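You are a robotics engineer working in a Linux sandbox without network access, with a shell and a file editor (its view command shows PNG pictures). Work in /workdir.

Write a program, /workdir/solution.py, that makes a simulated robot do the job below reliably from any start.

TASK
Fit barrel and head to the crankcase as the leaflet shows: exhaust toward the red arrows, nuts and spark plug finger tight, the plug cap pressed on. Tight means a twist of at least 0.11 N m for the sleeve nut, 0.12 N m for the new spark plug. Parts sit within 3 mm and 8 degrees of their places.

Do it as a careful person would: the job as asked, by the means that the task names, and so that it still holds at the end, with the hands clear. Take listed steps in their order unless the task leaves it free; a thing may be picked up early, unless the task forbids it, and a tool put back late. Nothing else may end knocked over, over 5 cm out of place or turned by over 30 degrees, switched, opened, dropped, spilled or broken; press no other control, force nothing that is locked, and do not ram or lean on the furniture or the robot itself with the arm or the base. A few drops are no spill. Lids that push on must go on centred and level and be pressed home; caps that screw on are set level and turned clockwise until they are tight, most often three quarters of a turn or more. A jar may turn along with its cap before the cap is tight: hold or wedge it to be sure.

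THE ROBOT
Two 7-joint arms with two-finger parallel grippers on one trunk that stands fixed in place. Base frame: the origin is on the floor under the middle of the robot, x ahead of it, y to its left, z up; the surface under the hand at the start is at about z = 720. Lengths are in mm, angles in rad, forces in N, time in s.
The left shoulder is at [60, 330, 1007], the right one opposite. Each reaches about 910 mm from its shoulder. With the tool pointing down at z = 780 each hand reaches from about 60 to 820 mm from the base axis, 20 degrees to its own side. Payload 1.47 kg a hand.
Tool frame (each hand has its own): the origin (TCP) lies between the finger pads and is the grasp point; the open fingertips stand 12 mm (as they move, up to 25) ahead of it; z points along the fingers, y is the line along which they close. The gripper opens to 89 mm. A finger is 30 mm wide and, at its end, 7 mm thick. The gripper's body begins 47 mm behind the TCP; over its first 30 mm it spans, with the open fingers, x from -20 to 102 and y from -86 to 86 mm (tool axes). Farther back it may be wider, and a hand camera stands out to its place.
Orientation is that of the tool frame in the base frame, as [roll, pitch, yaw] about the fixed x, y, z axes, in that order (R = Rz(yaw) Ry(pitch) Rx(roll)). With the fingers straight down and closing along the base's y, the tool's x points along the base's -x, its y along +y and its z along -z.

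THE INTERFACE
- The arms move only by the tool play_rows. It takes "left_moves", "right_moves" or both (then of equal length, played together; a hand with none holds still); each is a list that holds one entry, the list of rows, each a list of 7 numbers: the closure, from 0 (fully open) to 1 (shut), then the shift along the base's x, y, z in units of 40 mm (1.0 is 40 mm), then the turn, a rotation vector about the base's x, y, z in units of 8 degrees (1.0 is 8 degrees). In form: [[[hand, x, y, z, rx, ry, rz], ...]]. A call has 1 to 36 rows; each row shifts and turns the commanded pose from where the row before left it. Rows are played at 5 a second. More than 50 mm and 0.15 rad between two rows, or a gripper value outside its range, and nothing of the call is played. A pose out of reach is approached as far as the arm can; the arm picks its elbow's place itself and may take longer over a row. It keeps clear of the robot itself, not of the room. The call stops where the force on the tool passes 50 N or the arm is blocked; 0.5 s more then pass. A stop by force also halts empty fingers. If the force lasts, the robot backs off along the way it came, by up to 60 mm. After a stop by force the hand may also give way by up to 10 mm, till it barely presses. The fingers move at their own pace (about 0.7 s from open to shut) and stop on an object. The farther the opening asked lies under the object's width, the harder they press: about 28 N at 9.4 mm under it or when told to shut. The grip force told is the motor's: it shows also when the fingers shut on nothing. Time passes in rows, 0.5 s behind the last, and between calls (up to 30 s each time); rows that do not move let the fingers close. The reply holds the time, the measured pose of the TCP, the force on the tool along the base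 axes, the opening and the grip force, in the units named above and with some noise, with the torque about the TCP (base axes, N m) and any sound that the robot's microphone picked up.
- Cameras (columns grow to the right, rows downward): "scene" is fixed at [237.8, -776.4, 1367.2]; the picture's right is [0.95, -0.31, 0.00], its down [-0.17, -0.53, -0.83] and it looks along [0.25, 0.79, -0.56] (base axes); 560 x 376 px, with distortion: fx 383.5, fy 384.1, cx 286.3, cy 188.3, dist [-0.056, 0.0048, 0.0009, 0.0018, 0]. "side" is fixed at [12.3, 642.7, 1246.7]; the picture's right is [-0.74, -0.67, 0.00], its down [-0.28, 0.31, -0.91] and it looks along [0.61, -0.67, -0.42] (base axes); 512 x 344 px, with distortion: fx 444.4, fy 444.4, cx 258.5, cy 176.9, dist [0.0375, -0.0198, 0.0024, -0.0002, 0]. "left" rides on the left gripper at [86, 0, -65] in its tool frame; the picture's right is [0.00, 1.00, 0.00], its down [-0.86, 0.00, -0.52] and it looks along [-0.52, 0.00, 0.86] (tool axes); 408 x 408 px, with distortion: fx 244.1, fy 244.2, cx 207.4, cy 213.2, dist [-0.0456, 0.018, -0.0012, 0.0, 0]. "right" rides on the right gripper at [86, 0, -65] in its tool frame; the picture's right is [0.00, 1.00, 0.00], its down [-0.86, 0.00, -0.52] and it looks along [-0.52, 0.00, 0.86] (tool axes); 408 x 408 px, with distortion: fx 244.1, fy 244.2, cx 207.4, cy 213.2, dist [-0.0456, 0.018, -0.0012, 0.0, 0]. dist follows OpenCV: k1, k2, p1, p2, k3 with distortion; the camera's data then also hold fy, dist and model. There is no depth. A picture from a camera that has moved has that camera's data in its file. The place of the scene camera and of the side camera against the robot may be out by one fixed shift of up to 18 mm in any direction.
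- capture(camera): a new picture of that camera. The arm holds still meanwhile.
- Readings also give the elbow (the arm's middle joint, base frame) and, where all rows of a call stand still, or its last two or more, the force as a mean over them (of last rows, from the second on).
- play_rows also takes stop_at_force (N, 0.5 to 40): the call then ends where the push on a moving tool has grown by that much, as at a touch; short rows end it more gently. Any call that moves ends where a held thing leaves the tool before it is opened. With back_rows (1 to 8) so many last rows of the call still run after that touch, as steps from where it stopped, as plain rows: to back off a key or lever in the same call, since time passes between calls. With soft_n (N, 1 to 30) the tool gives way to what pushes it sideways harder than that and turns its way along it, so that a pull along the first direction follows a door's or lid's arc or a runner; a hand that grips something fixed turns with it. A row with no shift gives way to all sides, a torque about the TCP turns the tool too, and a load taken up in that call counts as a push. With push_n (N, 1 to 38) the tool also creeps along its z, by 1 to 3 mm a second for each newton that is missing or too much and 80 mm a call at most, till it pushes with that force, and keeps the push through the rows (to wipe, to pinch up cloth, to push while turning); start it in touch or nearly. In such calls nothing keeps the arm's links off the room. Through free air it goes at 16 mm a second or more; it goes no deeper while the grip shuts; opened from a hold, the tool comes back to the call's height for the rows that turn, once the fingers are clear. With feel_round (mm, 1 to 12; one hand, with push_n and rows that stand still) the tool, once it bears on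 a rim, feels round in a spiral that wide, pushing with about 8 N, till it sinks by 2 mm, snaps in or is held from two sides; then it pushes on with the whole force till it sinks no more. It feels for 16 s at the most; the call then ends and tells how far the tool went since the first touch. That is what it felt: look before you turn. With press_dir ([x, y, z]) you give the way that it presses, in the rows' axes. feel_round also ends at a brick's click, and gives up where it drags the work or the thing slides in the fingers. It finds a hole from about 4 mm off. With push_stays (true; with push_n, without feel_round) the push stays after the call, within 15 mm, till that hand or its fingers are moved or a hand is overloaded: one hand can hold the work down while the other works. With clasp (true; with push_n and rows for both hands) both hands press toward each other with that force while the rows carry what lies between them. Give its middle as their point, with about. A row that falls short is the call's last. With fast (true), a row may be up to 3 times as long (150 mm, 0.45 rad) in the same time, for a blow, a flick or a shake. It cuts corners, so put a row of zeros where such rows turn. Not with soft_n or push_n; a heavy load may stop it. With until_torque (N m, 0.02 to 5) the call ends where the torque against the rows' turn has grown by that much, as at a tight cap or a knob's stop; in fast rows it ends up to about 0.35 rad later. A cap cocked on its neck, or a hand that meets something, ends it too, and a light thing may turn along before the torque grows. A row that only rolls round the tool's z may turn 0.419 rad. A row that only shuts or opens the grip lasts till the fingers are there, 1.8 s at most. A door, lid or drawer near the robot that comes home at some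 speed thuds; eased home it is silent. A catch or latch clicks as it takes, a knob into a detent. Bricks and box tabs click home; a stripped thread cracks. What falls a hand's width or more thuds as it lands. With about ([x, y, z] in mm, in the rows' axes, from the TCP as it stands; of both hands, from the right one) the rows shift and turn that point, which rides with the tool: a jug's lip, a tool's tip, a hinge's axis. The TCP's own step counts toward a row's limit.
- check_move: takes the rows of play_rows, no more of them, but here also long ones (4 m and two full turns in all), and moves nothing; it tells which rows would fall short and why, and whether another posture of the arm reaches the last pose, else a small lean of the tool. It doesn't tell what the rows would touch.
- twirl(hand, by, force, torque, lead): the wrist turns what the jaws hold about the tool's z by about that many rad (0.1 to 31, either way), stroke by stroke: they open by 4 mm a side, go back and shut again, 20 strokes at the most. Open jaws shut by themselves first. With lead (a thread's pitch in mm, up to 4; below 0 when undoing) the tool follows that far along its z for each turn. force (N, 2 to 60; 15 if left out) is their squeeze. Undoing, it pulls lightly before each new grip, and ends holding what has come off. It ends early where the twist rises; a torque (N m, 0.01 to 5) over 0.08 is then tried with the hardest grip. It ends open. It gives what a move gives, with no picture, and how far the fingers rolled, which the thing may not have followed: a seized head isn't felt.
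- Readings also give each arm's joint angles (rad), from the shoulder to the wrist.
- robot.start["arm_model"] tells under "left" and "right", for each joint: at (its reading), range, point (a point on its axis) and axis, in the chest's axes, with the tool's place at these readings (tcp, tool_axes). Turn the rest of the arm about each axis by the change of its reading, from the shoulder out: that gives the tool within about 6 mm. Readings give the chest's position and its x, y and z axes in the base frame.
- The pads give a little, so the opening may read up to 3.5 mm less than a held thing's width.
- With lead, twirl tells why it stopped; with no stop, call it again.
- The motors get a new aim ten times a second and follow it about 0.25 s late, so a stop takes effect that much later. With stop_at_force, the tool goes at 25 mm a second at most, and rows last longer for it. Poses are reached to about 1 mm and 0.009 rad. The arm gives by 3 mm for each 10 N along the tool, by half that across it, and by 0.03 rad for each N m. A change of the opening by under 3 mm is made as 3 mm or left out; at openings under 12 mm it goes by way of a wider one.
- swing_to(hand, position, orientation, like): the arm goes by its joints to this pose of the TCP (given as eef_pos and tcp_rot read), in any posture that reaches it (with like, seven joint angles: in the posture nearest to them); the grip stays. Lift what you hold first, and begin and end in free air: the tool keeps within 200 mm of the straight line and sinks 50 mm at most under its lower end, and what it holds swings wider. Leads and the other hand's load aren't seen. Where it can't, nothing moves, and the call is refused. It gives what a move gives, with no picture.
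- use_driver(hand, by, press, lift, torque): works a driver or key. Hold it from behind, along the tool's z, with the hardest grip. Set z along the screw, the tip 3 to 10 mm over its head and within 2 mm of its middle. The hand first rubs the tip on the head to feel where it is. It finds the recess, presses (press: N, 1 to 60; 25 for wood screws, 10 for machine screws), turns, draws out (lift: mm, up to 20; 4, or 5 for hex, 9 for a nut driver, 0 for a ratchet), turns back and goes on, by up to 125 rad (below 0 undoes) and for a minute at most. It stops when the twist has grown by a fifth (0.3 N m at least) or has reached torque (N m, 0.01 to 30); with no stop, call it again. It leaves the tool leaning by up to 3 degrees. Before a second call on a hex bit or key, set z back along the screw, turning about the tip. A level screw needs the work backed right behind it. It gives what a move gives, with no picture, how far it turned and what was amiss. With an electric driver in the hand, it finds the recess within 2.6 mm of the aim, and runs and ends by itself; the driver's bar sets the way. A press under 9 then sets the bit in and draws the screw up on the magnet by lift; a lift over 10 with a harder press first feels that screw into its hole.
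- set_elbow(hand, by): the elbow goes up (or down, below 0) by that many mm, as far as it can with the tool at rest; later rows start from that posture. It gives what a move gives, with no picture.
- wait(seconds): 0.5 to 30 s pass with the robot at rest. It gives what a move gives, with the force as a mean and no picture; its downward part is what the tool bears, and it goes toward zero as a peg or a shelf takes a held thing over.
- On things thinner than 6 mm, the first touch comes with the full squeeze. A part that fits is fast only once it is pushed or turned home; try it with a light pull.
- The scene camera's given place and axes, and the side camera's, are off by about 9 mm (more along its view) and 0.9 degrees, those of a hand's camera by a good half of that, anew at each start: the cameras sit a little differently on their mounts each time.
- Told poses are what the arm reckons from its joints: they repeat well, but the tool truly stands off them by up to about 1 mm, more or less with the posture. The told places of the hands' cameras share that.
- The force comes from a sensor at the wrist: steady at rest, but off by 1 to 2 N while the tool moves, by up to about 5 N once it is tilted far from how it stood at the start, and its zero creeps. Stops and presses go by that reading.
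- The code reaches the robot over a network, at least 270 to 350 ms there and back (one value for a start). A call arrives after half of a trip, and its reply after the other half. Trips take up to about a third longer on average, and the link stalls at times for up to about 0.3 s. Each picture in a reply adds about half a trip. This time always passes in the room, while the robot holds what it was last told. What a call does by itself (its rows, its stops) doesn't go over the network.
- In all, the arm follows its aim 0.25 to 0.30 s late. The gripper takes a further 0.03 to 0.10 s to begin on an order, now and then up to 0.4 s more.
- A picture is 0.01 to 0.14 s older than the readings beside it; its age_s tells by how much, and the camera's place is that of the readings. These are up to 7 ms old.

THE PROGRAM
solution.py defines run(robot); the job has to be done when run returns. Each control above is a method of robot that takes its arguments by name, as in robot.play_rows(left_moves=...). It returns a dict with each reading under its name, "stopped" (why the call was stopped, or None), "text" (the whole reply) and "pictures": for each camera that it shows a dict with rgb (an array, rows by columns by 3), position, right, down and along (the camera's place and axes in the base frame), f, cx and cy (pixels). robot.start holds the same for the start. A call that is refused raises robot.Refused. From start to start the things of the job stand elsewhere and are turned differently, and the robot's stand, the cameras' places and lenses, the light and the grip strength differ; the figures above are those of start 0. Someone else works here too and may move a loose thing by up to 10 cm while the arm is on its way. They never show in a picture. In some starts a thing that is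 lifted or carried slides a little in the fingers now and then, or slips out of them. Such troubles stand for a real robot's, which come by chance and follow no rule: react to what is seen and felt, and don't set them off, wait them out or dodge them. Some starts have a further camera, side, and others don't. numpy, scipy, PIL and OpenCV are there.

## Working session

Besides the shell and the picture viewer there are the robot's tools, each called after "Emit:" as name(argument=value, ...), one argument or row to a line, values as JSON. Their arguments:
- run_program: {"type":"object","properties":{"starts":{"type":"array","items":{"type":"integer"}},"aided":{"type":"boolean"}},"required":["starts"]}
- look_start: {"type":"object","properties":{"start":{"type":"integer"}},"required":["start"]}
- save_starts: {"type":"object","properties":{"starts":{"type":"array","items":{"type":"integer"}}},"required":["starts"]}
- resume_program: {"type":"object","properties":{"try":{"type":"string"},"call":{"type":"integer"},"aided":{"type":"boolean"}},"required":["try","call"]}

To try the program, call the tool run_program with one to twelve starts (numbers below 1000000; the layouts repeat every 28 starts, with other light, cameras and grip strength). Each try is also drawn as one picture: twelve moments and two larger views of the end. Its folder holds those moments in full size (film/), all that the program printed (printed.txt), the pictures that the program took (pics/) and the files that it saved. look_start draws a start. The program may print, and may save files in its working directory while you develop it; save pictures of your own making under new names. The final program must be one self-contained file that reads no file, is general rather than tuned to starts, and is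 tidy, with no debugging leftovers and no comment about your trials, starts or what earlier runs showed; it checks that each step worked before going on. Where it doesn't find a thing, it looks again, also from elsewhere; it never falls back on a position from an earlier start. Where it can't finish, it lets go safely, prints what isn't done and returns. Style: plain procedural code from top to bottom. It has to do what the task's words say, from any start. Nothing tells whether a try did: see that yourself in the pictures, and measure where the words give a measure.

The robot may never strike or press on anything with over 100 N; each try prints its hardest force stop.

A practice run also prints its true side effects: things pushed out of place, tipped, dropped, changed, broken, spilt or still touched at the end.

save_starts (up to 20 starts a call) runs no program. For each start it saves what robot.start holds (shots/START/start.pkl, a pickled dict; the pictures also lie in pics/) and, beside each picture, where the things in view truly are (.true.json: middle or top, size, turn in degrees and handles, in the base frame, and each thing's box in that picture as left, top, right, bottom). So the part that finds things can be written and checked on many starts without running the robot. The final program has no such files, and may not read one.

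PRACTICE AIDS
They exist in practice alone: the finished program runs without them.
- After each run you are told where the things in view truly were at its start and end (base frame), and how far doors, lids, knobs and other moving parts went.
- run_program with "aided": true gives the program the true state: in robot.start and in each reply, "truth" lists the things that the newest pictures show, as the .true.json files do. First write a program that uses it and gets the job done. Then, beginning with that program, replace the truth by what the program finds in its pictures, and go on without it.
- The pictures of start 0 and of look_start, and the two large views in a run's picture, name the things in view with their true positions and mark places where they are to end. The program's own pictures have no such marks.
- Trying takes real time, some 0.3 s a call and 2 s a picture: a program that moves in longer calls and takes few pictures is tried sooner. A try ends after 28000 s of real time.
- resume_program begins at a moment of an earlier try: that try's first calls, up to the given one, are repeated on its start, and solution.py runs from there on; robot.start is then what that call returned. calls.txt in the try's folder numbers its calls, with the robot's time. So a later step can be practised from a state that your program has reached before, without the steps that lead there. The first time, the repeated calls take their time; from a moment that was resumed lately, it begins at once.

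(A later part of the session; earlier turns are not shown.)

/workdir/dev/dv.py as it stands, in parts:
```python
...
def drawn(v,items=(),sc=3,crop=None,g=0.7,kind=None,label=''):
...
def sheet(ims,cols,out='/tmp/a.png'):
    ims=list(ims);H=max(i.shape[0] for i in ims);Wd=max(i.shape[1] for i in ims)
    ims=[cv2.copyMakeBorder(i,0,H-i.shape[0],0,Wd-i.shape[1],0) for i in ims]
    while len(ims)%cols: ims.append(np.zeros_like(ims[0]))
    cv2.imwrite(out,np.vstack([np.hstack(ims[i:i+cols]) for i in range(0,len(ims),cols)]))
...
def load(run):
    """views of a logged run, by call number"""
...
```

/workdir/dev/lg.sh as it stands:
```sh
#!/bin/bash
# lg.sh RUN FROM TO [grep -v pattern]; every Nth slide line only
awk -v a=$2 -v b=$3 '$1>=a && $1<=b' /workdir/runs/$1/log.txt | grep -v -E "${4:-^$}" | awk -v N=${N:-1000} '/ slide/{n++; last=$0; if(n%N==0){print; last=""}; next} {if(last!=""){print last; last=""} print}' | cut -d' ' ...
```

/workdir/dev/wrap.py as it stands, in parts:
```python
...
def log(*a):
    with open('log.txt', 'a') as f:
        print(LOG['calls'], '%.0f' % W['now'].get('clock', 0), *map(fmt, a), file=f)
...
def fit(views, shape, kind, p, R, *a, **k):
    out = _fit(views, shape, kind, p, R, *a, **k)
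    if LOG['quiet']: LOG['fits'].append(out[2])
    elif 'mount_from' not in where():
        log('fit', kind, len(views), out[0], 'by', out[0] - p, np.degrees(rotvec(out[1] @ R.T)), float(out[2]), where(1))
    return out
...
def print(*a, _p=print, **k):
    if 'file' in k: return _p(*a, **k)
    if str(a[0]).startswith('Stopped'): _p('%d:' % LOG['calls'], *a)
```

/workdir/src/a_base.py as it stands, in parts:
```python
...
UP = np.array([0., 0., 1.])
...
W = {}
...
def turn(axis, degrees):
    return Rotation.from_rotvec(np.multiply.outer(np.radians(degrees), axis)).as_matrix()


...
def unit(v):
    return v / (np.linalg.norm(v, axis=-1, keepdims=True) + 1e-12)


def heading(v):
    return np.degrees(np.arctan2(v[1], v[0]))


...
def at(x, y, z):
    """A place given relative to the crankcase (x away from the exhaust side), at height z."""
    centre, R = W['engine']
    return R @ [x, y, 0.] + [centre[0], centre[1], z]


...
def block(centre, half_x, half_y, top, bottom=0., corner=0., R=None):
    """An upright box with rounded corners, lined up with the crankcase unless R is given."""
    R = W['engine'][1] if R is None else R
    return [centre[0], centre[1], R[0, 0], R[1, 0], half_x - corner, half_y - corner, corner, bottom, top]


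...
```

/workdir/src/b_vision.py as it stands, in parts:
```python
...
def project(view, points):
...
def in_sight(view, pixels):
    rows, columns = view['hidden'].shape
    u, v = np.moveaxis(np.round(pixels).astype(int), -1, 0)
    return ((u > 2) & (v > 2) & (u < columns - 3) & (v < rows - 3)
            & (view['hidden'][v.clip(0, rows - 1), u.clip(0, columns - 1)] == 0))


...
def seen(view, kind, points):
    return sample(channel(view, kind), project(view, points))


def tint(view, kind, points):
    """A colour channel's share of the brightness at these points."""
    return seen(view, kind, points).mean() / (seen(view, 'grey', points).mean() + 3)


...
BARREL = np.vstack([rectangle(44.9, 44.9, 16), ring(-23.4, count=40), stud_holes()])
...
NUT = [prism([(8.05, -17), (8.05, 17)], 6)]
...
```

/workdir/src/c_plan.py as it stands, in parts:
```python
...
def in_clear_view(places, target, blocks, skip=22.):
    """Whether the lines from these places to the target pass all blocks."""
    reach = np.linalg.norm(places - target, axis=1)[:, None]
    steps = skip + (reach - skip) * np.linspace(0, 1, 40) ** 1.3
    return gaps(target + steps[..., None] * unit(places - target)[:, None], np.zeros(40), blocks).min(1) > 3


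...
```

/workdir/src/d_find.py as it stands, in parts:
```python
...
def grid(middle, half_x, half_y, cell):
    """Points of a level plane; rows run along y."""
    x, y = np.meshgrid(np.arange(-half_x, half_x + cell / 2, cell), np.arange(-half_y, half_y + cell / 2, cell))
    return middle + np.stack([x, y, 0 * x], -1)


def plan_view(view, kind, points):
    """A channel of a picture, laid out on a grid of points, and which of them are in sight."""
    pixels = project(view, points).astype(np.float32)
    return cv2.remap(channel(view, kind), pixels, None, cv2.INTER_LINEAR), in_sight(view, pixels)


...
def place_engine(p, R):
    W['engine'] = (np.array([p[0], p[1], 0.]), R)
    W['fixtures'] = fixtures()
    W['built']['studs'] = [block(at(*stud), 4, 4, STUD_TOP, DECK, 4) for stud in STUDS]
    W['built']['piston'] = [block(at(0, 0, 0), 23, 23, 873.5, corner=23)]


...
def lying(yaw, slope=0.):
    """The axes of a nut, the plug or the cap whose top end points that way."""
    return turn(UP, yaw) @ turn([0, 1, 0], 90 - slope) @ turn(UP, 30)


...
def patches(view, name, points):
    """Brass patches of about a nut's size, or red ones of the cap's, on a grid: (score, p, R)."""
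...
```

```bash
cd /workdir; cat > dev/tries.py <<'EOF'
import sys,re
run,a,b=sys.argv[1],int(sys.argv[2]),int(sys.argv[3]);last=None;out=[]
for l in open('/workdir/runs/%s/log.txt'%run):
    w=l.split()
    if not w or not w[0].isdigit() or not a<=int(w[0])<=b: continue
    if ' slide<feel_on' in l: last=l;continue
    if last: 
        m=re.findall(r'\[([^]]*)\]',last);out.append('(%s|%s)'%(m[0],m[1]));last=None
    if w[2] in('load','TROUBLE') or 'feel_on' in l and w[2]=='fit': out.append('\n'+' '.join([w[0]]+w[2:])[:125]+'\n')
print(' '.join(out).replace('\n \n','\n'))
EOF
python dev/tries.py 026_start32 40 245; python dev/tries.py 026_start32 644 781;  grep -E 'mount|fit green' runs/026_start32/log.txt | head -8 | cut -c1-110
```

```text
52 load base gasket [762 209.9 768.5] tilt 0 by [0.2 0.1 -0.2] [0 0.4 0.1] 0.91 0.91 TRUE [1 -0.9 -0.5] 0
57 load base gasket [692.6 19.1 953.2] tilt 0 by [0 0 0] [0 0 0.1] 0.90 0.91 TRUE [0.4 -1.1 -0.2] 1
 (690.8 21.8 949.6|0.3 0.7 3.4) (692.8 21 949.8|0.5 0.4 3.1) (691.8 20 949.7|0.4 0.4 1.8) (690.7 20.6 949.7|0.1 0.6 1.7) (689.4 21.1 949.8|0.2 0.4 3) (689.2 22.5 949.8|0.2 0.5 3) 
122 load base gasket [691.5 23.6 940.4] tilt 1 by [0 0 0.1] [0 0.6 0] 0.90 0.91 TRUE [0.5 -1.6 -0.4] 0
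 (690.6 24.2 949.8|0.7 0.1 1.8) (692 22.6 949.6|0.2 0.3 2.2) (690.7 23.6 949.6|0.9 0.1 2.1) (690.1 19.2 949.7|0.4 0.5 3.2) (687.9 21.6 949.7|0.4 0.4 1.6) (691.9 24.2 949.4|-0.2 0.1 2.8) 
178 load base gasket [694.6 24.3 940.8] tilt 1 by [0 0 0.1] [0 0.6 -0.1] 0.89 0.90 TRUE [0.4 -1.3 0.2] 0
 (689.2 24.4 949.1|0.6 1.3 2.9) (687.9 23.2 949.5|0.1 0.1 3.2) (693.3 23.9 949.3|0.3 0.2 1.3) (688.5 19.5 949.6|0.3 0.6 2.9) (694.2 21.7 949.5|0 0.6 3.8) (691.1 25.9 948.9|-0.1 0.7 1.6) 
245 TROUBLE the base gasket did not go on feel_on<put_on


644 TROUBLE the base gasket did not go on feel_on<put_on
647 load base gasket [693.9 19.1 953] tilt 0 by [0 0 0] [0 0.2 0] 0.90 0.90 TRUE [0.1 -1.1 -1] 0
649 load base gasket [693.3 22.1 953.5] tilt 0 by [0 0 0] [0 0 0] 0.91 0.93 TRUE [0.7 -1.1 -0.5] 0
 (690.2 21.9 948.7|0.5 -0.2 3.2) (690.4 22.7 948.9|0.5 0 3.2) (688.6 21.9 948.9|0.7 -0.2 2.6) (688.6 23.5 948.9|0.9 -0.4 3.4) (689.8 21.3 948.9|0.9 -0.6 3.4) (691.9 21.6 949|0.5 -0.1 3.4) 
717 load base gasket [695 21.7 940.1] tilt 1 by [0 0 0.1] [0 0.4 0] 0.91 0.91 TRUE [1 -0.7 -0.1] 1
 (689.7 24.5 948.6|0.6 0.4 3.4) (691.8 23.4 948.9|0.6 -0.5 3.1) (691.2 24.5 948.9|1.6 -0.4 2.6) (691.7 20.4 948.9|0.9 -0.3 3.4) (689.7 25.9 944.4|0.5 -0.5 0.1) 
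775 load base gasket [693.2 26.1 896.9] tilt 0 by [0 0 0.1] [0 0.2 0] 0.71 0.72 TRUE [0.8 -1.1 0.1] 0

9 10 mount [88.6 -4.8 -70.6] 0.89
13 14 mount [88.6 -4.6 -70.7] 0.92
16 22 mount [85.4 -3.6 -68.3] 1.00
20 26 mount [85.6 -3.1 -68.3] 1.00
24 32 fit green 1 [693.5 21.9 740] by [-0.2 -0.4 0] [0 0 -0.5] 0.94 find_engine
40 61 fit green 1 [763.5 209.1 745.5] by [0.5 0.6 0] [0 0 -0.1] 0.87 survey
44 71 fit green 1 [762.3 210.7 745.5] by [-1.2 1.6 0] [0 0 0.2] 0.99 take
781 979 fit green 1 [692.3 25.8 830] by [-1.3 3.9 0.9] [0 0 -0.1] 0.69 shows_in_place
```

```bash
cd /workdir; python dev/tries.py 026_start39 325 560; python dev/tries.py 026_start38 240 500; grep -E 'mount' runs/026_start3[89]/log.txt | cut -c1-110
```

```text
338 load washer [712.5 -284.8 766.7] tilt 1 by [0 0.4 0.3] [-0.2 -0.1 0] 0.87 0.87 TRUE [1.5 -0.2 0.3] 0
343 load washer [616.1 -52.1 953.1] tilt 0 by [0 0 0] [0 0 0] 0.52 0.63 TRUE [0.9 1.1 -0.1] 1
343 fit light 1 [643.5 -26.1 902.8] by [0.8 -0.5 0] [0 0 0] 0.72 feel_on
 (616.3 -53.2 959.2|-1.1 -1 3) (615.4 -54.3 958.9|-0.1 1.1 3.7) (615.5 -51.7 960|-1.1 -0.8 4.3) (614.6 -53.1 959.1|0.4 -0.8 2.7) (617.5 -54 960|-1.1 -0.8 4.4) (616.6 -55.2 959.9|-0.8 -0.7 2.9) 
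414 load washer [616.2 -55.6 941.2] tilt 1 by [0 0 0] [-0.2 0.2 0] 0.67 0.77 TRUE [0.8 1.6 -0.2] 1
414 fit light 1 [643.3 -26.4 902.8] by [0.6 -0.7 0] [0 0 0] 0.70 feel_on
 (617.3 -52 959.9|-0.5 -0.8 3) (614.4 -54.9 959.2|-0.1 1.2 3.8) (618.1 -55.1 959.9|-0.6 -0.6 2.9) (613.9 -51.8 960.1|-0.6 -0.8 2.9) (613.1 -53.4 959.9|-0.6 -0.7 2.8) (615.4 -57 959.9|-0.9 -1.1 4.6) 
477 load washer [615.1 -56.8 940.1] tilt 0 by [0 0 0] [0 0 0] 0.60 0.67 TRUE [0.9 1.8 -0.1] 0
477 fit light 1 [643.4 -26.3 902.8] by [0.7 -0.7 0] [0 0 0] 0.69 feel_on
 (617.4 -56.9 959.9|-1 -1 4.5) (618.6 -52.8 959.9|-0.3 -0.8 3.2) (614.4 -56.8 959.9|-0.2 -0.7 3.2) (615.3 -52.9 959|-0.5 -1.4 3.2) (615 -54.7 959.2|-0.8 0.8 4.5) (613.4 -55 960.1|0 -0.4 3.2) 
552 TROUBLE the washer did not go on feel_on<put_on
555 load washer [613.2 -54.2 953.7] tilt 0 by [0 0 0] [0 0 0] 0.52 0.70 TRUE [0.8 1.2 -0.7] 0
559 load washer [616.1 -52.6 954.2] tilt 0 by [0 0 0] [0 0 0] 0.57 0.70 TRUE [0.9 0.6 -0.2] 0
559 fit light 1 [643.3 -26 902.8] by [0.6 -0.4 0] [0 0 0] 0.58 feel_on


247 load washer [661 -332.8 767.1] tilt 0 by [0.2 -0.1 -0.1] [0.2 0.2 0] 0.97 0.97 TRUE [1 -1.2 -0.1] 0
252 load washer [620.2 0.8 953.9] tilt 0 by [0 0 0] [0 0 0] 0.30 0.38 TRUE [1.8 0.2 -0.9] 0
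252 fit light 1 [592.7 -25.1 902.8] by [0 0.5 0] [0 0 0] 0.44 feel_on
 (620.2 2.1 960.6|-2.5 -0.3 2.5) (619 1.1 959.9|0.3 0.1 2.5) (619.2 2.6 959.9|-0.6 -1.6 3.8) (620 1.4 960.3|-3 0.1 4) (619.1 0 960.8|-0.4 -0.7 3.9) (617.1 2.1 960.8|-0.2 -0.7 3.9) 
321 load washer [616.5 2.2 940.3] tilt 0 by [0 0 0] [0 0 0] 0.53 0.53 TRUE [1.5 -0.2 -0.3] 1
321 fit light 1 [592.8 -25.5 902.8] by [0.1 0.1 0] [0 0 0] 0.44 feel_on
 (617.8 0.6 960.8|0 -0.6 2.6) (618.4 -0.8 960.7|-0.3 -0.7 3.9) (616.7 0.8 960.8|0.1 -0.6 2.8) (619.6 -1.7 960.6|0.2 -0.4 2.2) (616.7 -0.9 960.7|1.1 0.6 3.1) (618.1 4 960.8|0.8 0 2.3) 
375 load washer [617 3.6 941.6] tilt 0 by [0 0 0] [0 0 0] 0.53 0.55 TRUE [2 -0.6 -0.6] 0
375 fit light 1 [591.3 -25.5 902.8] by [-1.4 0.2 0] [0 0 0] 0.44 feel_on
 (615.5 2.1 960.7|0.1 -0.4 2.2) (618.5 1.9 956.8|1.8 -0.4 0.5) 
401 load washer [618.1 1.7 935.8] tilt 0 by [0 0 0] [0 0 0] 0.40 0.48 TRUE [0.9 0.3 -0.8] 1
417 load washer [662.1 -283.6 768.1] tilt 0 by [0 0 0] [0 0 0] 0.57 0.62 TRUE [-0.1 -1.4 -1.1] 0
422 load washer [619.2 -52.9 953.2] tilt 0 by [0 0 0] [0 0 0] 0.43 0.48 TRUE [1.8 -0.1 -0.2] 0
422 fit light 1 [592.3 -25.3 902.8] by [-0.4 0.3 0] [0 0 0] 0.46 feel_on
 (619.4 -52.4 958.5|-0.1 -0.7 2.4) (618.3 -52.6 956.4|0.3 -0.2 0.4) 
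443 load washer [618 -52.6 936.1] tilt 0 by [-0.2 0.1 0.1] [0 0 0] 0.63 0.69 TRUE [1 0.6 -1.1] 0
462 load washer [661.9 -235.6 767.2] tilt 0 by [0 0.4 -0.4] [-0.2 0.1 0] 0.63 0.73 TRUE [1.1 1.6 -0.2] 0
467 load washer [566.4 2.4 953.9] tilt 0 by [0 0 0] [0 0 0] 0.52 0.55 TRUE [1.6 0.6 0.1] 1
467 fit light 1 [592.3 -24.6 902.8] by [-0.4 1.1 0] [0 0 0] 0.43 feel_on
 (564.4 1.2 956.9|0.2 -1.4 0.4) 
485 load washer [566.9 3.4 940.2] tilt 2 by [2.2 1.7 4.2] [-1.1 1.3 0.1] 0.37 0.72 TRUE [-0.9 -1.4 -3.2] 6
489 load washer [567.1 3.4 940.3] tilt 2 by [0 -0.1 0.1] [-0.2 0.2 0] 0.72 0.79 TRUE [-1.1 -1.4 -3.3] 6
494 load washer [567 3.4 939.7] tilt 2 by [-0.1 0 0.1] [-0.2 0.1 0] 0.69 0.76 TRUE [-1 -1.4 -3.7] 6
494 TROUBLE the washer did not slide down put_on
498 load washer [566.9 3.9 953.3] tilt 2 by [0 0 0] [0 0 0] 0.55 0.69 TRUE [-0.9 -0.9 -3.3] 6
498 TROUBLE the washer cannot be fitted in this grip put_on
500 load washer [566.9 4 953.1] tilt 2 by [0 0 0] [0 0 0] 0.59 0.69 TRUE [-0.9 -1 -3.1] 6
500 TROUBLE the washer cannot be fitted in this grip put_on

runs/026_start38/log.txt:8 13 mount [80.6 1.7 -63.8] 0.98
runs/026_start38/log.txt:13 25 mount [80.6 2 -63.7] 0.82
runs/026_start38/log.txt:16 34 mount [84.4 0.9 -65.7] 0.88
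runs/026_start38/log.txt:20 39 mount [84.4 0.7 -65.7] 0.96
runs/026_start39/log.txt:8 9 mount [84.5 3.5 -66.5] 0.66
runs/026_start39/log.txt:12 14 mount [84.5 2.9 -66.6] 0.84
runs/026_start39/log.txt:18 25 mount [84.6 3.6 -66.4] 0.92
runs/026_start39/log.txt:23 36 mount [86.8 6.8 -62.5] 1.00
runs/026_start39/log.txt:27 41 mount [86.8 6.8 -62.6] 1.00
```

```bash
cd /workdir; cat dev/dv.py; W=140 dev/lg.sh 026_start42 116 135 'settle|slide|travel'; W=140 dev/lg.sh 026_start42 183 245 'settle|slide|travel|survey'
```

```text
import pickle,time,glob,os
for f in sorted(glob.glob('/workdir/src/[a-y]_*.py')): exec(compile(open(f).read(),f,'exec'))
np.set_printoptions(precision=2,suppress=True,linewidth=170)
W.update(mount={},wood={})
def old_views(run,names,h,fix=(0,0,0)):
    P=pickle.load(open('/workdir/runs/%s/pics.pkl'%run,'rb'));out=[]
    off=np.load('/workdir/dev/off0_%s.npy'%h)
    for n in names:
        pic,W['now']=P[n];v=as_view(pic,h)
        if h not in W['mount']:
            v['place']=v['place']+v['axes']@(off[:3]+fix);v['axes']=v['axes']@Rotation.from_rotvec(off[3:]).as_matrix();hide_fingers(v)
        out.append(v)
    return out
def drawn(v,items=(),sc=3,crop=None,g=0.7,kind=None,label=''):
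    im=(255*(v['rgb'][:,:,::-1]/255)**g).astype(np.uint8) if kind is None else cv2.cvtColor(np.clip(128+2*channel(v,kind),0,255).astype(np.uint8),cv2.COLOR_GRAY2BGR)
    im=cv2.resize(im,None,fx=sc,fy=sc,interpolation=cv2.INTER_CUBIC)
    for shape,p,R in items:
        pts,nn=edge_points(v,shape,p,R);uv=project(v,pts@R.T+p);ok=in_sight(v,uv)
        for (a,b),o in zip((uv+.5)*sc-.5,ok):
            if abs(a)<1e4 and abs(b)<1e4: cv2.circle(im,(int(round(a)),int(round(b))),1,(0,0,255) if o else (255,0,0),-1)
    if crop:
        u,w=project(v,items[0][1]) if len(crop)==1 else crop[1:];r=int(crop[0]*sc)
        im=cv2.getRectSubPix(im,(2*r,2*r),(int(u*sc),int(w*sc)))
    cv2.putText(im,label,(4,16),0,0.5,(0,255,255),1)
    return im
def sheet(ims,cols,out='/tmp/a.png'):
    ims=list(ims);H=max(i.shape[0] for i in ims);Wd=max(i.shape[1] for i in ims)
    ims=[cv2.copyMakeBorder(i,0,H-i.shape[0],0,Wd-i.shape[1],0) for i in ims]
    while len(ims)%cols: ims.append(np.zeros_like(ims[0]))
    cv2.imwrite(out,np.vstack([np.hstack(ims[i:i+cols]) for i in range(0,len(ims),cols)]))
def ortho(v,c,yaw,hx,hy,sc=10,grid=5):
    xs,ys=np.meshgrid(np.arange(-hx,hx,1/sc),np.arange(hy,-hy,-1/sc));P=np.stack([xs,ys,0*xs],-1)@turn(UP,yaw).T+c;uv=project(v,P).astype(np.float32)
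    im=cv2.remap((255*(v['rgb'][:,:,::-1]/255)**.7).astype(np.uint8),uv[...,0],uv[...,1],cv2.INTER_CUBIC)
    if grid:
        for x in np.arange(-hx//grid*grid,hx,grid):
            for y in np.arange(-hy//grid*grid,hy,grid): cv2.circle(im,(int((x+hx)*sc),int((hy-y)*sc)),2 if x==0 or y==0 else 1,(255,255,0),-1)
    return im
def load(run):
    """views of a logged run, by call number"""
    d=glob.glob('/workdir/runs/%s*'%run if '_' not in run else '/workdir/runs/%s'%run)[0];D=pickle.load(open(d+'/views.pkl','rb'));W['mount'],W['wood']=D['mount'],D['wood'];out={}
    files=sorted([f for f in glob.glob(d+'/pics/*.png') if not os.path.basename(f).startswith('000')],key=lambda f:int(os.path.basename(f).split('_')[0]))
    for v,f in zip(D['views'],files[-len(D['views']):] if len(files)>len(D['views'])+1 else files):
        v['rgb']=cv2.imread(f)[:,:,::-1].astype(np.float32);v['hidden']=np.zeros(v['rgb'].shape[:2],np.uint8)
        if v['hand']:
            if v['hand'] in W['mount']: mount(v,*W['mount'][v['hand']])
            hide_fingers(v)
        out[v['call']]=v
        if v.get('engine'): W['engine']=v['engine']
    return out
116 look l look_at<shows_in_place 
116 fit green 1 [542.6 74.9 830.1] by [0.6 1.7 1] [0 0 -0.2] 0.51 shows_in_place
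116 fit green 1 [542.2 74.9 832.8] by [0.2 1.7 -3.3] [0 0 -0.2] 0.55 shows_in_place
116 DONE base gasket cpu 13
118 look l look_at<examine_barrel 
118 fit light 1 [395.4 268.2 815] by [1 1.3 0] [0 0 -0.2] 0.84 examine_barrel
119 l [262.4 197.7 848.7] [0.5 0.4 0.3] 0.04 w42.5/0 jaws<take 
123 look l take 
123 fit light 1 [396 268.6 815] by [1.6 1.7 0] [0 0 -0.4] 0.68 take
128 l [426.7 259.9 816.2] [-0.7 0.2 0.5] -0.02 w26.5/26 jaws<take 
129 l [425.6 259.8 852.1] [0.1 0.1 -6.7] -0.01 w26.5/25 take 
130 look l measure_load<measure_load<put_on 
130 load barrel [395 268.4 851] tilt 1 by [-0.3 0 0.3] [-0.2 0.1 0.1] 0.87 0.88 TRUE [12 -3.4 -42] 1
134 look l measure_load<measure_load<feel_on 
134 load barrel [543.9 75.3 1025.1] tilt 0 by [0 -0.1 -0.2] [-0.2 0.2 0] 0.79 0.80 TRUE [0.1 -12.3 -42.1] 0
183 look l measure_load<measure_load<put_on 
183 load barrel [543.1 74.7 901.8] tilt 0 by [0 0 0] [-0.1 0.1 0.1] 0.52 0.55 TRUE [-0.1 -12.7 -41.8] 0
184 l [543.5 42.9 903] [-0.3 0.2 -0.6] 0.00 w36.0/0 jaws<let_go 
185 l [542.8 43.1 1018.7] [-0.1 0.2 -0.2] 0.00 w36.0/0 let_go 
187 l [434.9 74.8 960.7] [0.4 0 0.2] 0.02 w88.7/0 jaws<look_at 
188 look l look_at<shows_in_place 
188 fit light 1 [543.2 74.8 900.7] by [-1 0.2 -0.3] [0 0 0.1] 0.81 shows_in_place
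188 fit light 1 [543 74.8 901.3] by [-1.2 0.2 -6.7] [0 0 0.1] 0.82 shows_in_place
188 TROUBLE the barrel does not show in its place run
189 l [434.9 74.8 960.7] [0.4 0.1 0.2] 0.01 w88.7/0 get_clear<recover 
215 look l look_at<shows_in_place 
215 fit light 1 [544.2 74.6 901.5] by [0 0 0.5] [0 0 -0.1] 0.74 shows_in_place
215 fit light 1 [543.9 74.5 902.2] by [-0.3 -0.1 -5.8] [0 0 -0.1] 0.74 shows_in_place
215 TROUBLE the barrel does not show in its place run
216 l [537.3 72.4 998.8] [-0.2 0.3 0.1] 0.00 w88.7/0 get_clear<recover 
245 look l look_at<shows_in_place 
245 fit light 1 [542.8 74.9 901.3] by [-1.4 0.4 0.3] [0 0 0] 0.79 shows_in_place
245 fit light 1 [542.6 74.8 901.8] by [-1.6 0.3 -6.2] [0 0 0] 0.80 shows_in_place
245 DONE barrel cpu 50
```

```bash
cd /workdir; cat > /tmp/t.py <<'EOF'
exec(open('/workdir/dev/dv.py').read())
ims=[]
for s in (29,30,31,32,38,39,40,42,43,49,51,53):
    V=load('026_start%d'%s)
    for c,v in V.items():
        if 'examine_barrel' in v['where']:
            part=[q for q in v['loose'] if q['kind']=='barrel'][0]
            p,R,score=fit([v], BARREL, 'light', part['p'], part['R'], (3, 3, 0, 0, 0, 3))
            t=[t for t in v['truth'] if 'barrel' in t['name']] if not isinstance(v['truth'],dict) else [t for t in v['truth']['things'] if 'barrel' in t['name']]
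            ex=unit((np.array(t[0]['centre'])-p)*[1,1,0]);o=[]
            for side in part['R']@turn(UP,[0,90,180,270]):
                points = p + (grid(np.zeros(3), 7, 7, 2)[..., ::-1] + [-46, 0, -43]).reshape(-1, 3) @ side.T
                f=unit(v['place'] - points.mean(0)) @ -side[:, 0]
                if f>0.1: o.append('%s f%.2f red %.3f grey %.0f sight %d'%('EXH' if -side[:,0]@ex>.7 else '   ',f,tint(v,'red',points),seen(v,'grey',points).mean(),in_sight(v,project(v,points)).all()))
            print(s,c,'%.2f'%score,' | '.join(o))
            if s==42: ims.append(drawn(v,[(BARREL,p,R)],sc=1.5))
    if s==42: ims+=[drawn(V[c],sc=1.5) for c in (188,245)]
sheet(ims,3)
EOF
python /tmp/t.py
```

```text
29 106 0.66     f0.34 red -0.115 grey 81 sight 1 |     f0.14 red -0.100 grey 93 sight 1
29 108 0.56     f0.22 red -0.124 grey 127 sight 1 | EXH f0.27 red 0.163 grey 27 sight 1
30 101 0.99 EXH f0.25 red 0.106 grey 50 sight 1 |     f0.24 red -0.127 grey 64 sight 1
31 75 0.37 EXH f0.36 red 0.193 grey 26 sight 1 |     f0.40 red -0.080 grey 42 sight 1
31 90 1.00 EXH f0.21 red 0.162 grey 52 sight 1 |     f0.23 red -0.095 grey 68 sight 1
32 784 1.00     f0.23 red -0.106 grey 107 sight 1 |     f0.26 red -0.075 grey 64 sight 1
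32 786 0.89 EXH f0.28 red 0.080 grey 88 sight 1 |     f0.22 red -0.108 grey 137 sight 1
38 104 0.88 EXH f0.37 red 0.160 grey 43 sight 1 |     f0.38 red -0.082 grey 52 sight 1
39 84 0.96     f0.31 red -0.077 grey 41 sight 1 | EXH f0.25 red 0.162 grey 23 sight 1
40 135 0.79     f0.28 red -0.039 grey 37 sight 1 |     f0.22 red -0.081 grey 48 sight 1
40 137 0.81     f0.25 red -0.133 grey 154 sight 1 | EXH f0.31 red 0.056 grey 111 sight 1
42 118 0.84     f0.30 red 0.104 grey 27 sight 1 |     f0.30 red -0.111 grey 96 sight 1
43 214 0.59 EXH f0.31 red 0.123 grey 95 sight 1 |     f0.28 red -0.087 grey 102 sight 1
49 83 0.95 EXH f0.23 red 0.155 grey 54 sight 1 |     f0.25 red -0.092 grey 73 sight 1
51 81 0.89 EXH f0.29 red 0.124 grey 30 sight 1 |     f0.22 red -0.045 grey 30 sight 1
53 76 0.86     f0.36 red -0.136 grey 86 sight 1 | EXH f0.34 red 0.108 grey 53 sight 1
53 100 0.94     f0.23 red -0.136 grey 107 sight 1 | EXH f0.29 red 0.083 grey 73 sight 1
```

View /tmp/a.png

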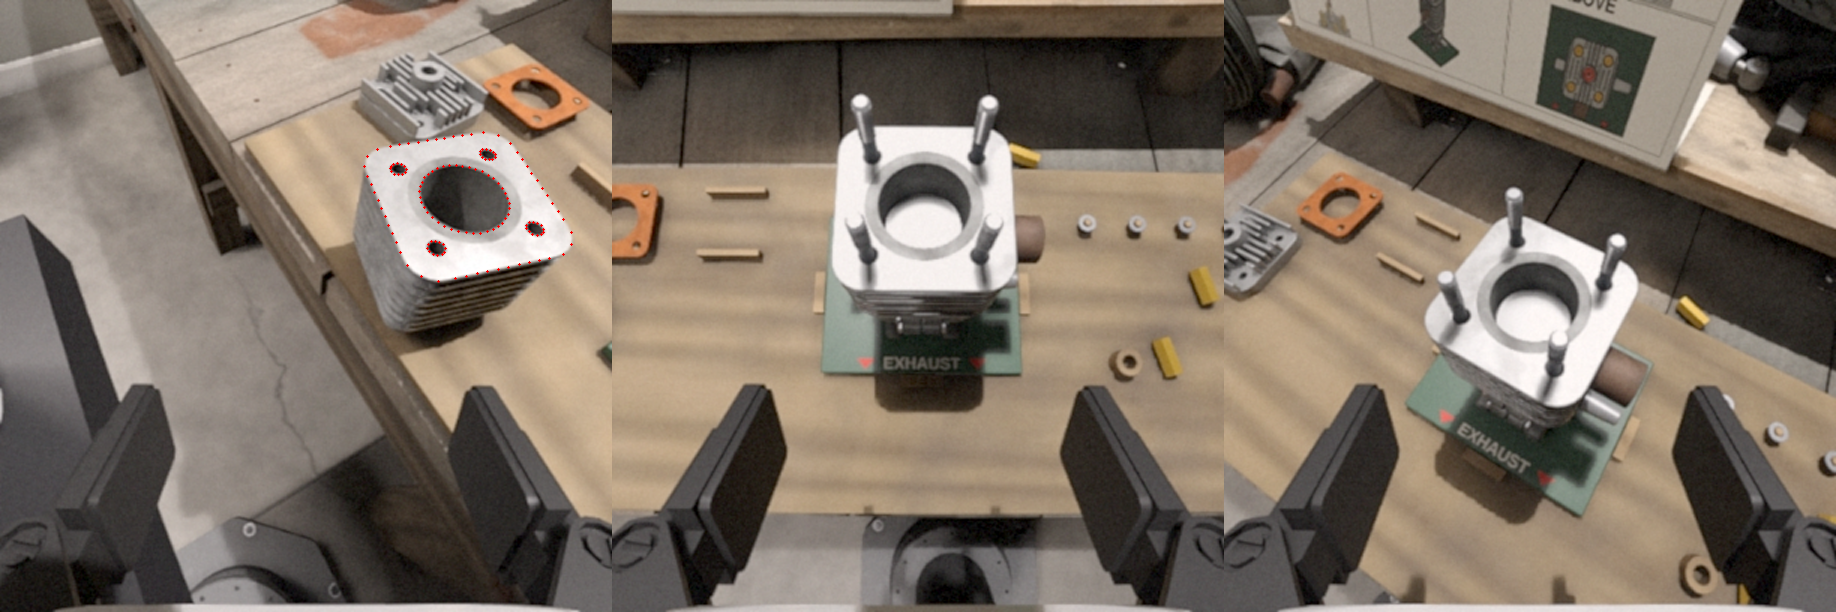

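```bash
cd /workdir; cat > /tmp/t.py <<'EOF'
exec(open('/workdir/dev/dv.py').read())
def stub(view,p,R):
    points = p + grid(np.array([-61., 0, -32]), 5, 6, 2).reshape(-1, 3) @ R.T
    body=np.array([block(p,47,47,p[2]+1,corner=12,R=R)])
    clear=np.array([in_clear_view(view['place'][None],q,body,0)[0] for q in points[[0,5,-6,-1]]]).all()
    if clear and in_sight(view, project(view, points)).all():
        return np.median(seen(view,'red',points)/(seen(view,'grey',points)+3)),np.median(seen(view,'grey',points)),np.median(seen(view,'steel',points)/(seen(view,'grey',points)+3))
pos=[];neg=[]
for s in (29,30,31,32,38,39,40,42,43,49,51,53):
    V=load('026_start%d'%s)
    for c,v in V.items():
        if not v.get('truth') or not v['hand'] or not ('barrel' in v['wanted'] and (v['where'].startswith(('look_at<survey','look_at<examine_b','take')) or 'shows' in v['where'])): continue
        T=v['truth']['things'] if isinstance(v['truth'],dict) else v['truth'];t=[t for t in T if 'barrel' in t['name']]
        if not t: continue
        R=turn(UP,t[0]['yaw']+90);p=np.array(t[0]['centre'])+R@[12.5,0,41.5]
        if np.linalg.norm((v['place']-p)[:2])>260: continue
        p,R,score=fit([v], BARREL, 'light', p, R, (3, 3, 0, 0, 0, 3))
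        if score<.4: continue
        for k,side in enumerate(R@turn(UP,[0,90,180,270])):
            x=stub(v,p,side)
            if x: (neg if k else pos).append((*x,s,c))
pos=np.array(sorted(pos));neg=np.array(sorted(neg));print(len(pos),len(neg));print(pos[:8],pos[-3:]);print(neg[-8:],neg[:2])
EOF
python /tmp/t.py
```

```text
44 109
[[  0.04  88.64   0.06  30.   101.  ]
 [  0.05 115.72   0.05  40.   137.  ]
 [  0.05  92.18   0.04  53.   100.  ]
 [  0.05  90.58   0.05  53.    76.  ]
 [  0.05 112.19   0.04  40.   185.  ]
 [  0.05 134.73   0.06  40.    27.  ]
 [  0.05 111.97   0.04  49.    83.  ]
 [  0.05  95.06   0.05  53.    81.  ]] [[  0.13  33.08  -0.12  53.   150.  ]
 [  0.17  34.24  -0.17  29.   154.  ]
 [  0.28   7.42  -0.43  42.   195.  ]]
[[  0.08   9.47  -0.3   30.    46.  ]
 [  0.08  77.04  -0.23  43.   214.  ]
 [  0.08  67.09  -0.2   42.   118.  ]
 [  0.09  41.92  -0.2   40.   135.  ]
 [  0.09  36.79  -0.22  32.    26.  ]
 [  0.1   13.06  -0.27  31.    36.  ]
 [  0.11  46.08  -0.26  42.   193.  ]
 [  0.11  44.26  -0.26  42.   220.  ]] [[ -0.39   9.28   0.25  42.   227.  ]
 [ -0.36  21.91   0.33  42.   215.  ]]
```

```bash
cd /workdir; cat >> /tmp/t.py <<'EOF'
import matplotlib
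EOF
sed -i '$d' /tmp/t.py; cat >> /tmp/t.py <<'EOF'
f=lambda a:np.minimum(a[:,0]+0.02,a[:,0]+0.5*a[:,2])
print('pos',np.c_[f(pos),pos][np.argsort(f(pos))[:6]]);print('neg',np.c_[f(neg),neg][np.argsort(f(neg))[-6:]])
EOF
python /tmp/t.py | tail -12
```

```text
pos [[  0.06   0.11  67.78  -0.11  31.    88.  ]
 [  0.06   0.08 125.87  -0.03  43.   214.  ]
 [  0.06   0.08 112.34  -0.03  43.   212.  ]
 [  0.06   0.04  88.64   0.06  30.   101.  ]
 [  0.06   0.07 112.88  -0.01  38.   104.  ]
 [  0.06   0.28   7.42  -0.43  42.   195.  ]]
neg [[  0.01  -0.01 100.74   0.07  53.    74.  ]
 [  0.01  -0.01 123.97   0.04  40.   132.  ]
 [  0.01   0.   103.11   0.02  40.   135.  ]
 [  0.01   0.06  43.44  -0.1   29.   106.  ]
 [  0.01  -0.01  96.55   0.04  49.    27.  ]
 [  0.02  -0.   110.5    0.04  49.    79.  ]]
```

```bash
cd /workdir; W=120 dev/lg.sh 026_start29 754 776 'settle|slide|travel|survey|park|jaws' | head -24; cat > /tmp/t.py <<'EOF'
exec(open('/workdir/dev/dv.py').read())
V=load('026_start29');ims=[]
for c,v in V.items():
    if 'examine_rod' in v['where'] and (425<c<430 or 754<c<800):
        ims.append(drawn(v,[(NUT,np.array([545.,304,737]),np.eye(3))],sc=1.2,label=str(c)))
sheet(ims[:8],4)
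EOF
python /tmp/t.py
```

```text
754 look l look_at<shows_in_place 
754 fit brass 1 [366.2 351.7 937.3] by [0 0.1 1.9] [0 0 -3.7] 0.68 shows_in_place
754 fit brass 1 [366.2 351.5 937.4] by [0 -0.1 2] [0 0 -0.1] 0.49 shows_in_place
754 fit brass 1 [366.2 351.6 937.1] by [0 0 1.7] [0 0 10.2] 0.74 shows_in_place
754 fit brass 1 [366.2 351.6 937.4] by [0 0 -5] [0 0 -7] 0.68 shows_in_place
754 fit brass 1 [366.1 351.6 937.9] by [0 0 -4.5] [0 0 -3.6] 0.49 shows_in_place
754 fit brass 1 [366.2 351.7 937.4] by [0 0.1 -5] [0 0 15] 0.65 shows_in_place
754 DONE nut cpu 42
754 TROUBLE no pose from which to look at [548. 308. 740.] look_at<examine_rod
759 look r look_at<examine_rod 
759 TROUBLE the nut is not where it was examine_rod
760 r [496.7 218.4 781] [0.1 0.8 0.1] -0.01 w88.7/0 get_clear<recover 
773 TROUBLE no pose from which to look at [546. 305. 740.] look_at<examine_rod
776 look l look_at<examine_rod 
776 TROUBLE the nut is not where it was examine_rod
```

View /tmp/a.png

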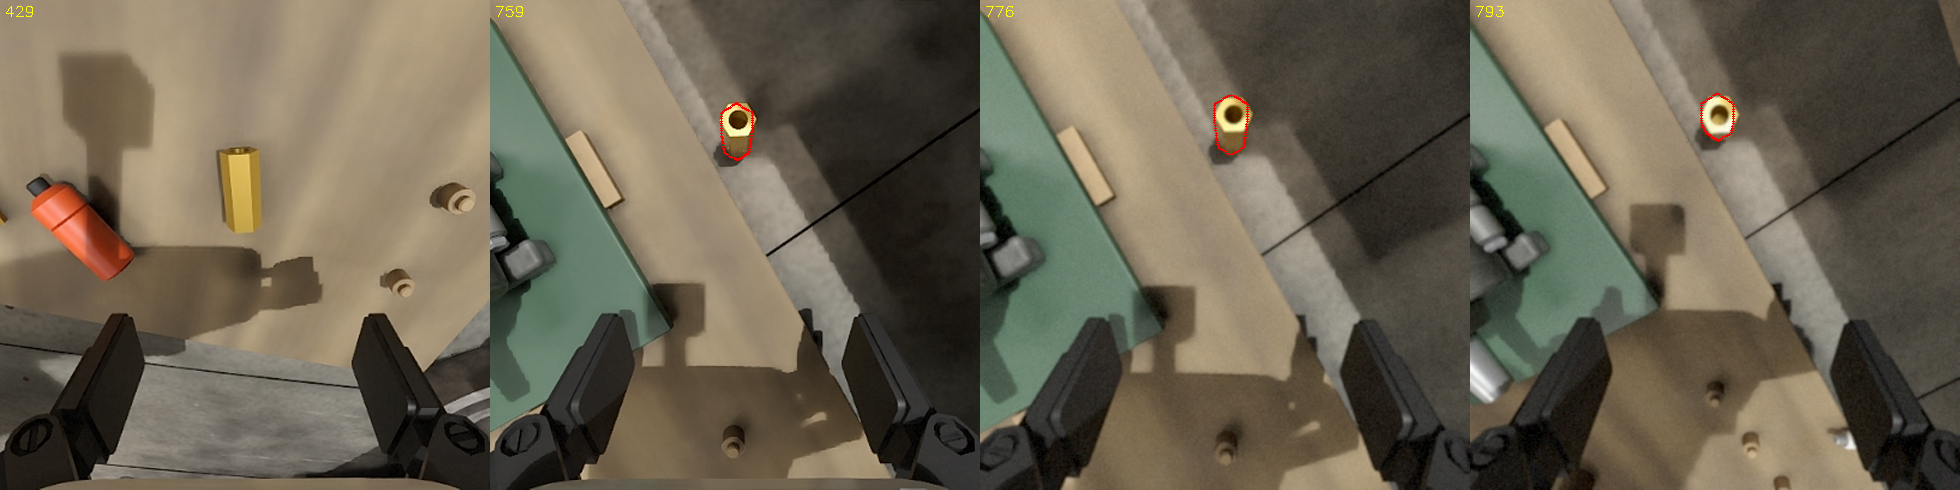

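```bash
cd /workdir; cat > /tmp/t.py <<'EOF'
exec(open('/workdir/dev/dv.py').read())
W['built']={}
ims=[]
for run,cs in (('026_start29',(429,759,776,793,810,826)),('026_start49',(594,))):
  V=load(run);place_engine(*W['engine'])
  for c in cs:
    v=V[c];T=v['truth']['things'] if isinstance(v['truth'],dict) else v['truth']
    print(c,[q['p'] for q in v['loose'] if q['kind']=='nut'][:1],'true',[t['centre'] for t in T if 'nut' in t['name']])
    p=[q['p'] for q in v['loose'] if q['kind']=='nut'][0];points=grid(p*[1,1,0]+740*UP,75,75,1.5)
    (red, shown), (brass, _), (grey, _) = (plan_view(v, kind, points) for kind in ('red', 'brass', 'grey'))
    mask = shown & (brass > 12 + 0.2 * grey) & (red < 0.55 * brass)
    print('  ',[(round(s,2),q) for s,q,_ in patches(v,'nut',points)],mask.sum()*2.25)
    ims.append(cv2.resize(np.uint8(np.clip(np.dstack([mask*255,brass*2,grey]),0,255)),None,fx=2.5,fy=2.5))
sheet(ims,7)
EOF
python /tmp/t.py
```

```text
Traceback (most recent call last):
  File "/tmp/t.py", line 5, in <module>
    V=load(run);place_engine(*W['engine'])
                ~~~~~~~~~~~~^^^^^^^^^^^^^^
  File "/workdir/src/d_find.py", line 42, in place_engine
    W['fixtures'] = fixtures()
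                    ~~~~~~~~^^
  File "/workdir/src/a_base.py", line 174, in fixtures
    edge, R = W['leaflet'] or (at(158, 110, 0), W['engine'][1])
              ~^^^^^^^^^^^
KeyError: 'leaflet'
```

View /tmp/a.png

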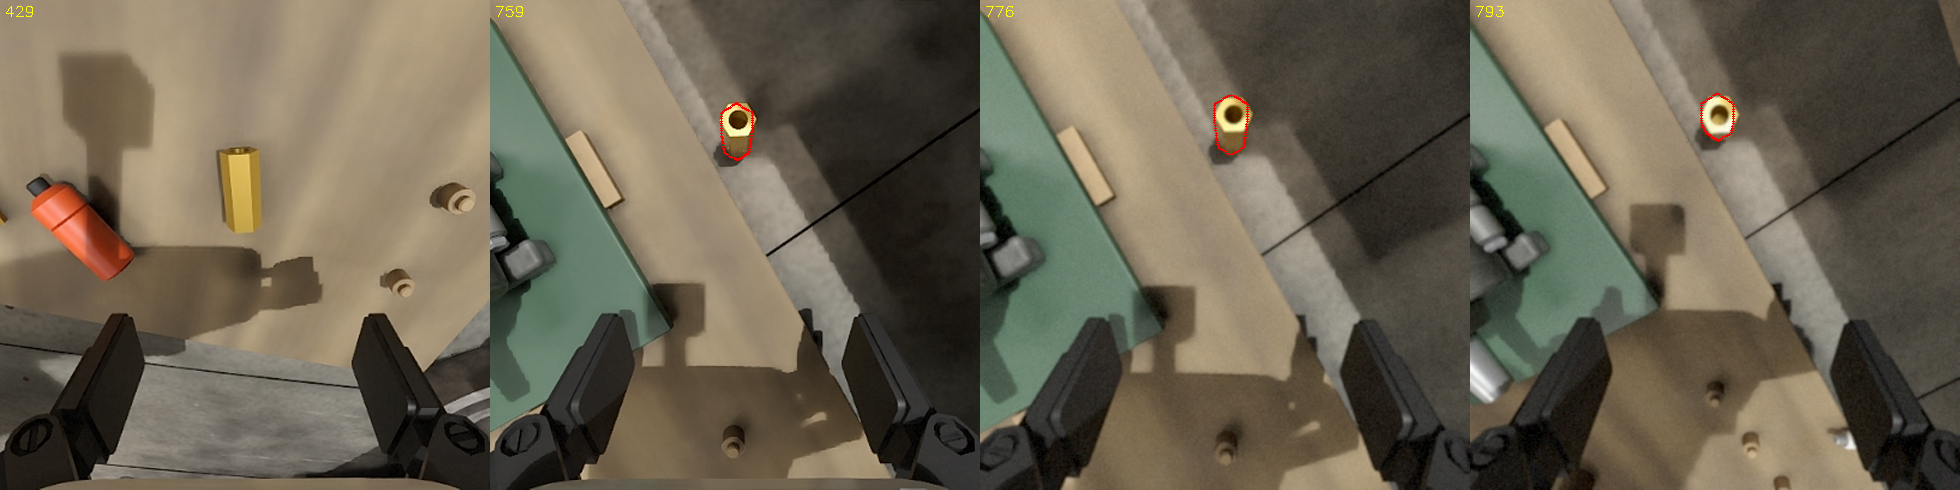

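```bash
cd /workdir; sed -i "s/^W.update(mount={},wood={})/W.update(mount={},wood={},leaflet=None,built={},unseen=[],loose=[],held=None,shuffle=0.,busy=None,dice=np.random.default_rng(0));learn_arms(pickle.load(open('\/workdir\/shots\/0\/start.pkl','rb')))\ndef things(v,name=''):\n    T=v.get('truth') or [];return [t for t in (T['things'] if isinstance(T,dict) else T) if name in t['name']]/" dev/dv.py; python /tmp/t.py
```

```text
429 [array([384.62,  -8.61, 740.  ])] true [[246.0, 9.0, 739.0], [546.0, 304.0, 737.0], [367.0, 43.0, 739.0], [433.0, 169.0, 739.0]]
   [(np.float64(0.95), array([367.29,  42.53, 740.  ]))] 668.25
759 [array([547.83, 307.67, 740.  ])] true [[366.0, 352.0, 936.0], [546.0, 304.0, 737.0], [420.0, 352.0, 936.0], [420.0, 298.0, 936.0]]
   [] 227.25
776 [array([546.44, 305.29, 740.  ])] true [[366.0, 352.0, 936.0], [546.0, 304.0, 737.0], [420.0, 352.0, 936.0], [420.0, 298.0, 936.0]]
   [] 265.5
793 [array([546.61, 301.66, 740.  ])] true [[366.0, 352.0, 936.0], [546.0, 304.0, 737.0], [420.0, 352.0, 936.0], [420.0, 298.0, 936.0]]
   [] 96.75
810 [array([549.65, 303.28, 740.  ])] true [[366.0, 352.0, 936.0], [546.0, 304.0, 737.0], [420.0, 352.0, 936.0], [420.0, 298.0, 936.0]]
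   [] 290.25
826 [array([548.19, 305.26, 740.  ])] true [[366.0, 352.0, 936.0], [546.0, 304.0, 737.0], [420.0, 352.0, 936.0], [420.0, 298.0, 936.0]]
   [] 247.5
594 [array([ 593.45, -348.32,  749.33])] true [[591.0, -351.0, 739.0], [363.0, -307.0, 739.0], [520.0, -2.0, 936.0], [520.0, 52.0, 936.0]]
   [(np.float64(0.92), array([ 590.49, -350.69,  740.  ]))] 582.75
```

```bash
cd /workdir; cat > /tmp/t.py <<'EOF'
exec(open('/workdir/dev/dv.py').read())
from scipy.ndimage import binary_fill_holes
def patches2(view, name, points,mode):
    (red, shown), (brass, _), (grey, _) = (plan_view(view, kind, points) for kind in ('red', 'brass', 'grey'))
    mask = np.uint8(shown & ((brass > 12 + 0.2 * grey) & (red < 0.55 * brass)))
    if mode==1: mask=np.uint8(binary_fill_holes(cv2.morphologyEx(mask, cv2.MORPH_CLOSE, np.ones((3, 3)))))
    if mode==2: mask=cv2.morphologyEx(mask, cv2.MORPH_CLOSE, np.ones((5, 5)))
    if mode==3: mask=np.uint8(cv2.blur(np.float32(mask),(7,7))>0.3)&cv2.morphologyEx(mask, cv2.MORPH_CLOSE, np.ones((7, 7)))
    count, labels = cv2.connectedComponents(cv2.morphologyEx(mask, cv2.MORPH_OPEN, np.ones((3, 3))))
    cell, found = points[0, 1, 0] - points[0, 0, 0], []
    for label in range(1, count):
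        patch = points[labels == label]
        share = len(patch) * cell ** 2 / 560
        if 0.2 < share < 3.5:
            spread, axes = np.linalg.eigh(np.cov(patch.T))
            if 2.2 ** 2 < spread[1] < 13 ** 2:
                steep = unit(view['place'] - patch.mean(0))[2]
                found.append((min(share, 1) * steep, patch.mean(0), lying(heading(axes[:, 2]))))
    return found
S={m:[0,0,0,[]] for m in range(4)}
for s in (29,30,31,32,38,39,40,42,43,49,51,53):
  V=load('026_start%d'%s)
  for c,v in V.items():
    if not('survey' in v['where'] or 'examine_rod' in v['where']): continue
    W['built']={};place_engine(*v['engine']);T=np.array([t['centre'] for t in things(v,'nut')]).reshape(-1,3)
    points=grid(at(-5,0,740),200,460,1.5)
    for m in S:
        F=[f for f in patches2(v,'nut',points,m) if f[0]>.18]
        hit=set()
        for sc,p,_ in F:
            d=np.linalg.norm(project(v,T)-project(v,p),axis=1) if len(T) else np.array([99])
            if d.min()<14: hit.add(d.argmin())
            else: S[m][1]+=1;S[m][3].append((round(sc,2),s,c))
        S[m][0]+=len([k for k in hit if T[k,2]<800])
        S[m][2]+=len([k for k in hit if s==29 and abs(T[k,0]-546)<3 and c>700 and 'examine' in v['where']])
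for m in S: print(m,S[m][:3],sorted([(float(a),b,c) for a,b,c in S[m][3]])[-5:])
EOF
python /tmp/t.py
```

```text
0 [409, 12, 1] [(0.4, 29, 860), (0.65, 51, 853), (0.73, 51, 528), (0.76, 53, 935), (0.84, 51, 821)]
1 [419, 8, 5] [(0.4, 29, 860), (0.65, 51, 853), (0.73, 51, 528), (0.76, 53, 935), (0.84, 51, 821)]
2 [424, 7, 5] [(0.4, 29, 860), (0.65, 51, 853), (0.73, 51, 528), (0.76, 53, 935), (0.84, 51, 821)]
3 [424, 7, 5] [(0.4, 29, 860), (0.65, 51, 853), (0.73, 51, 528), (0.76, 53, 935), (0.84, 51, 821)]
```

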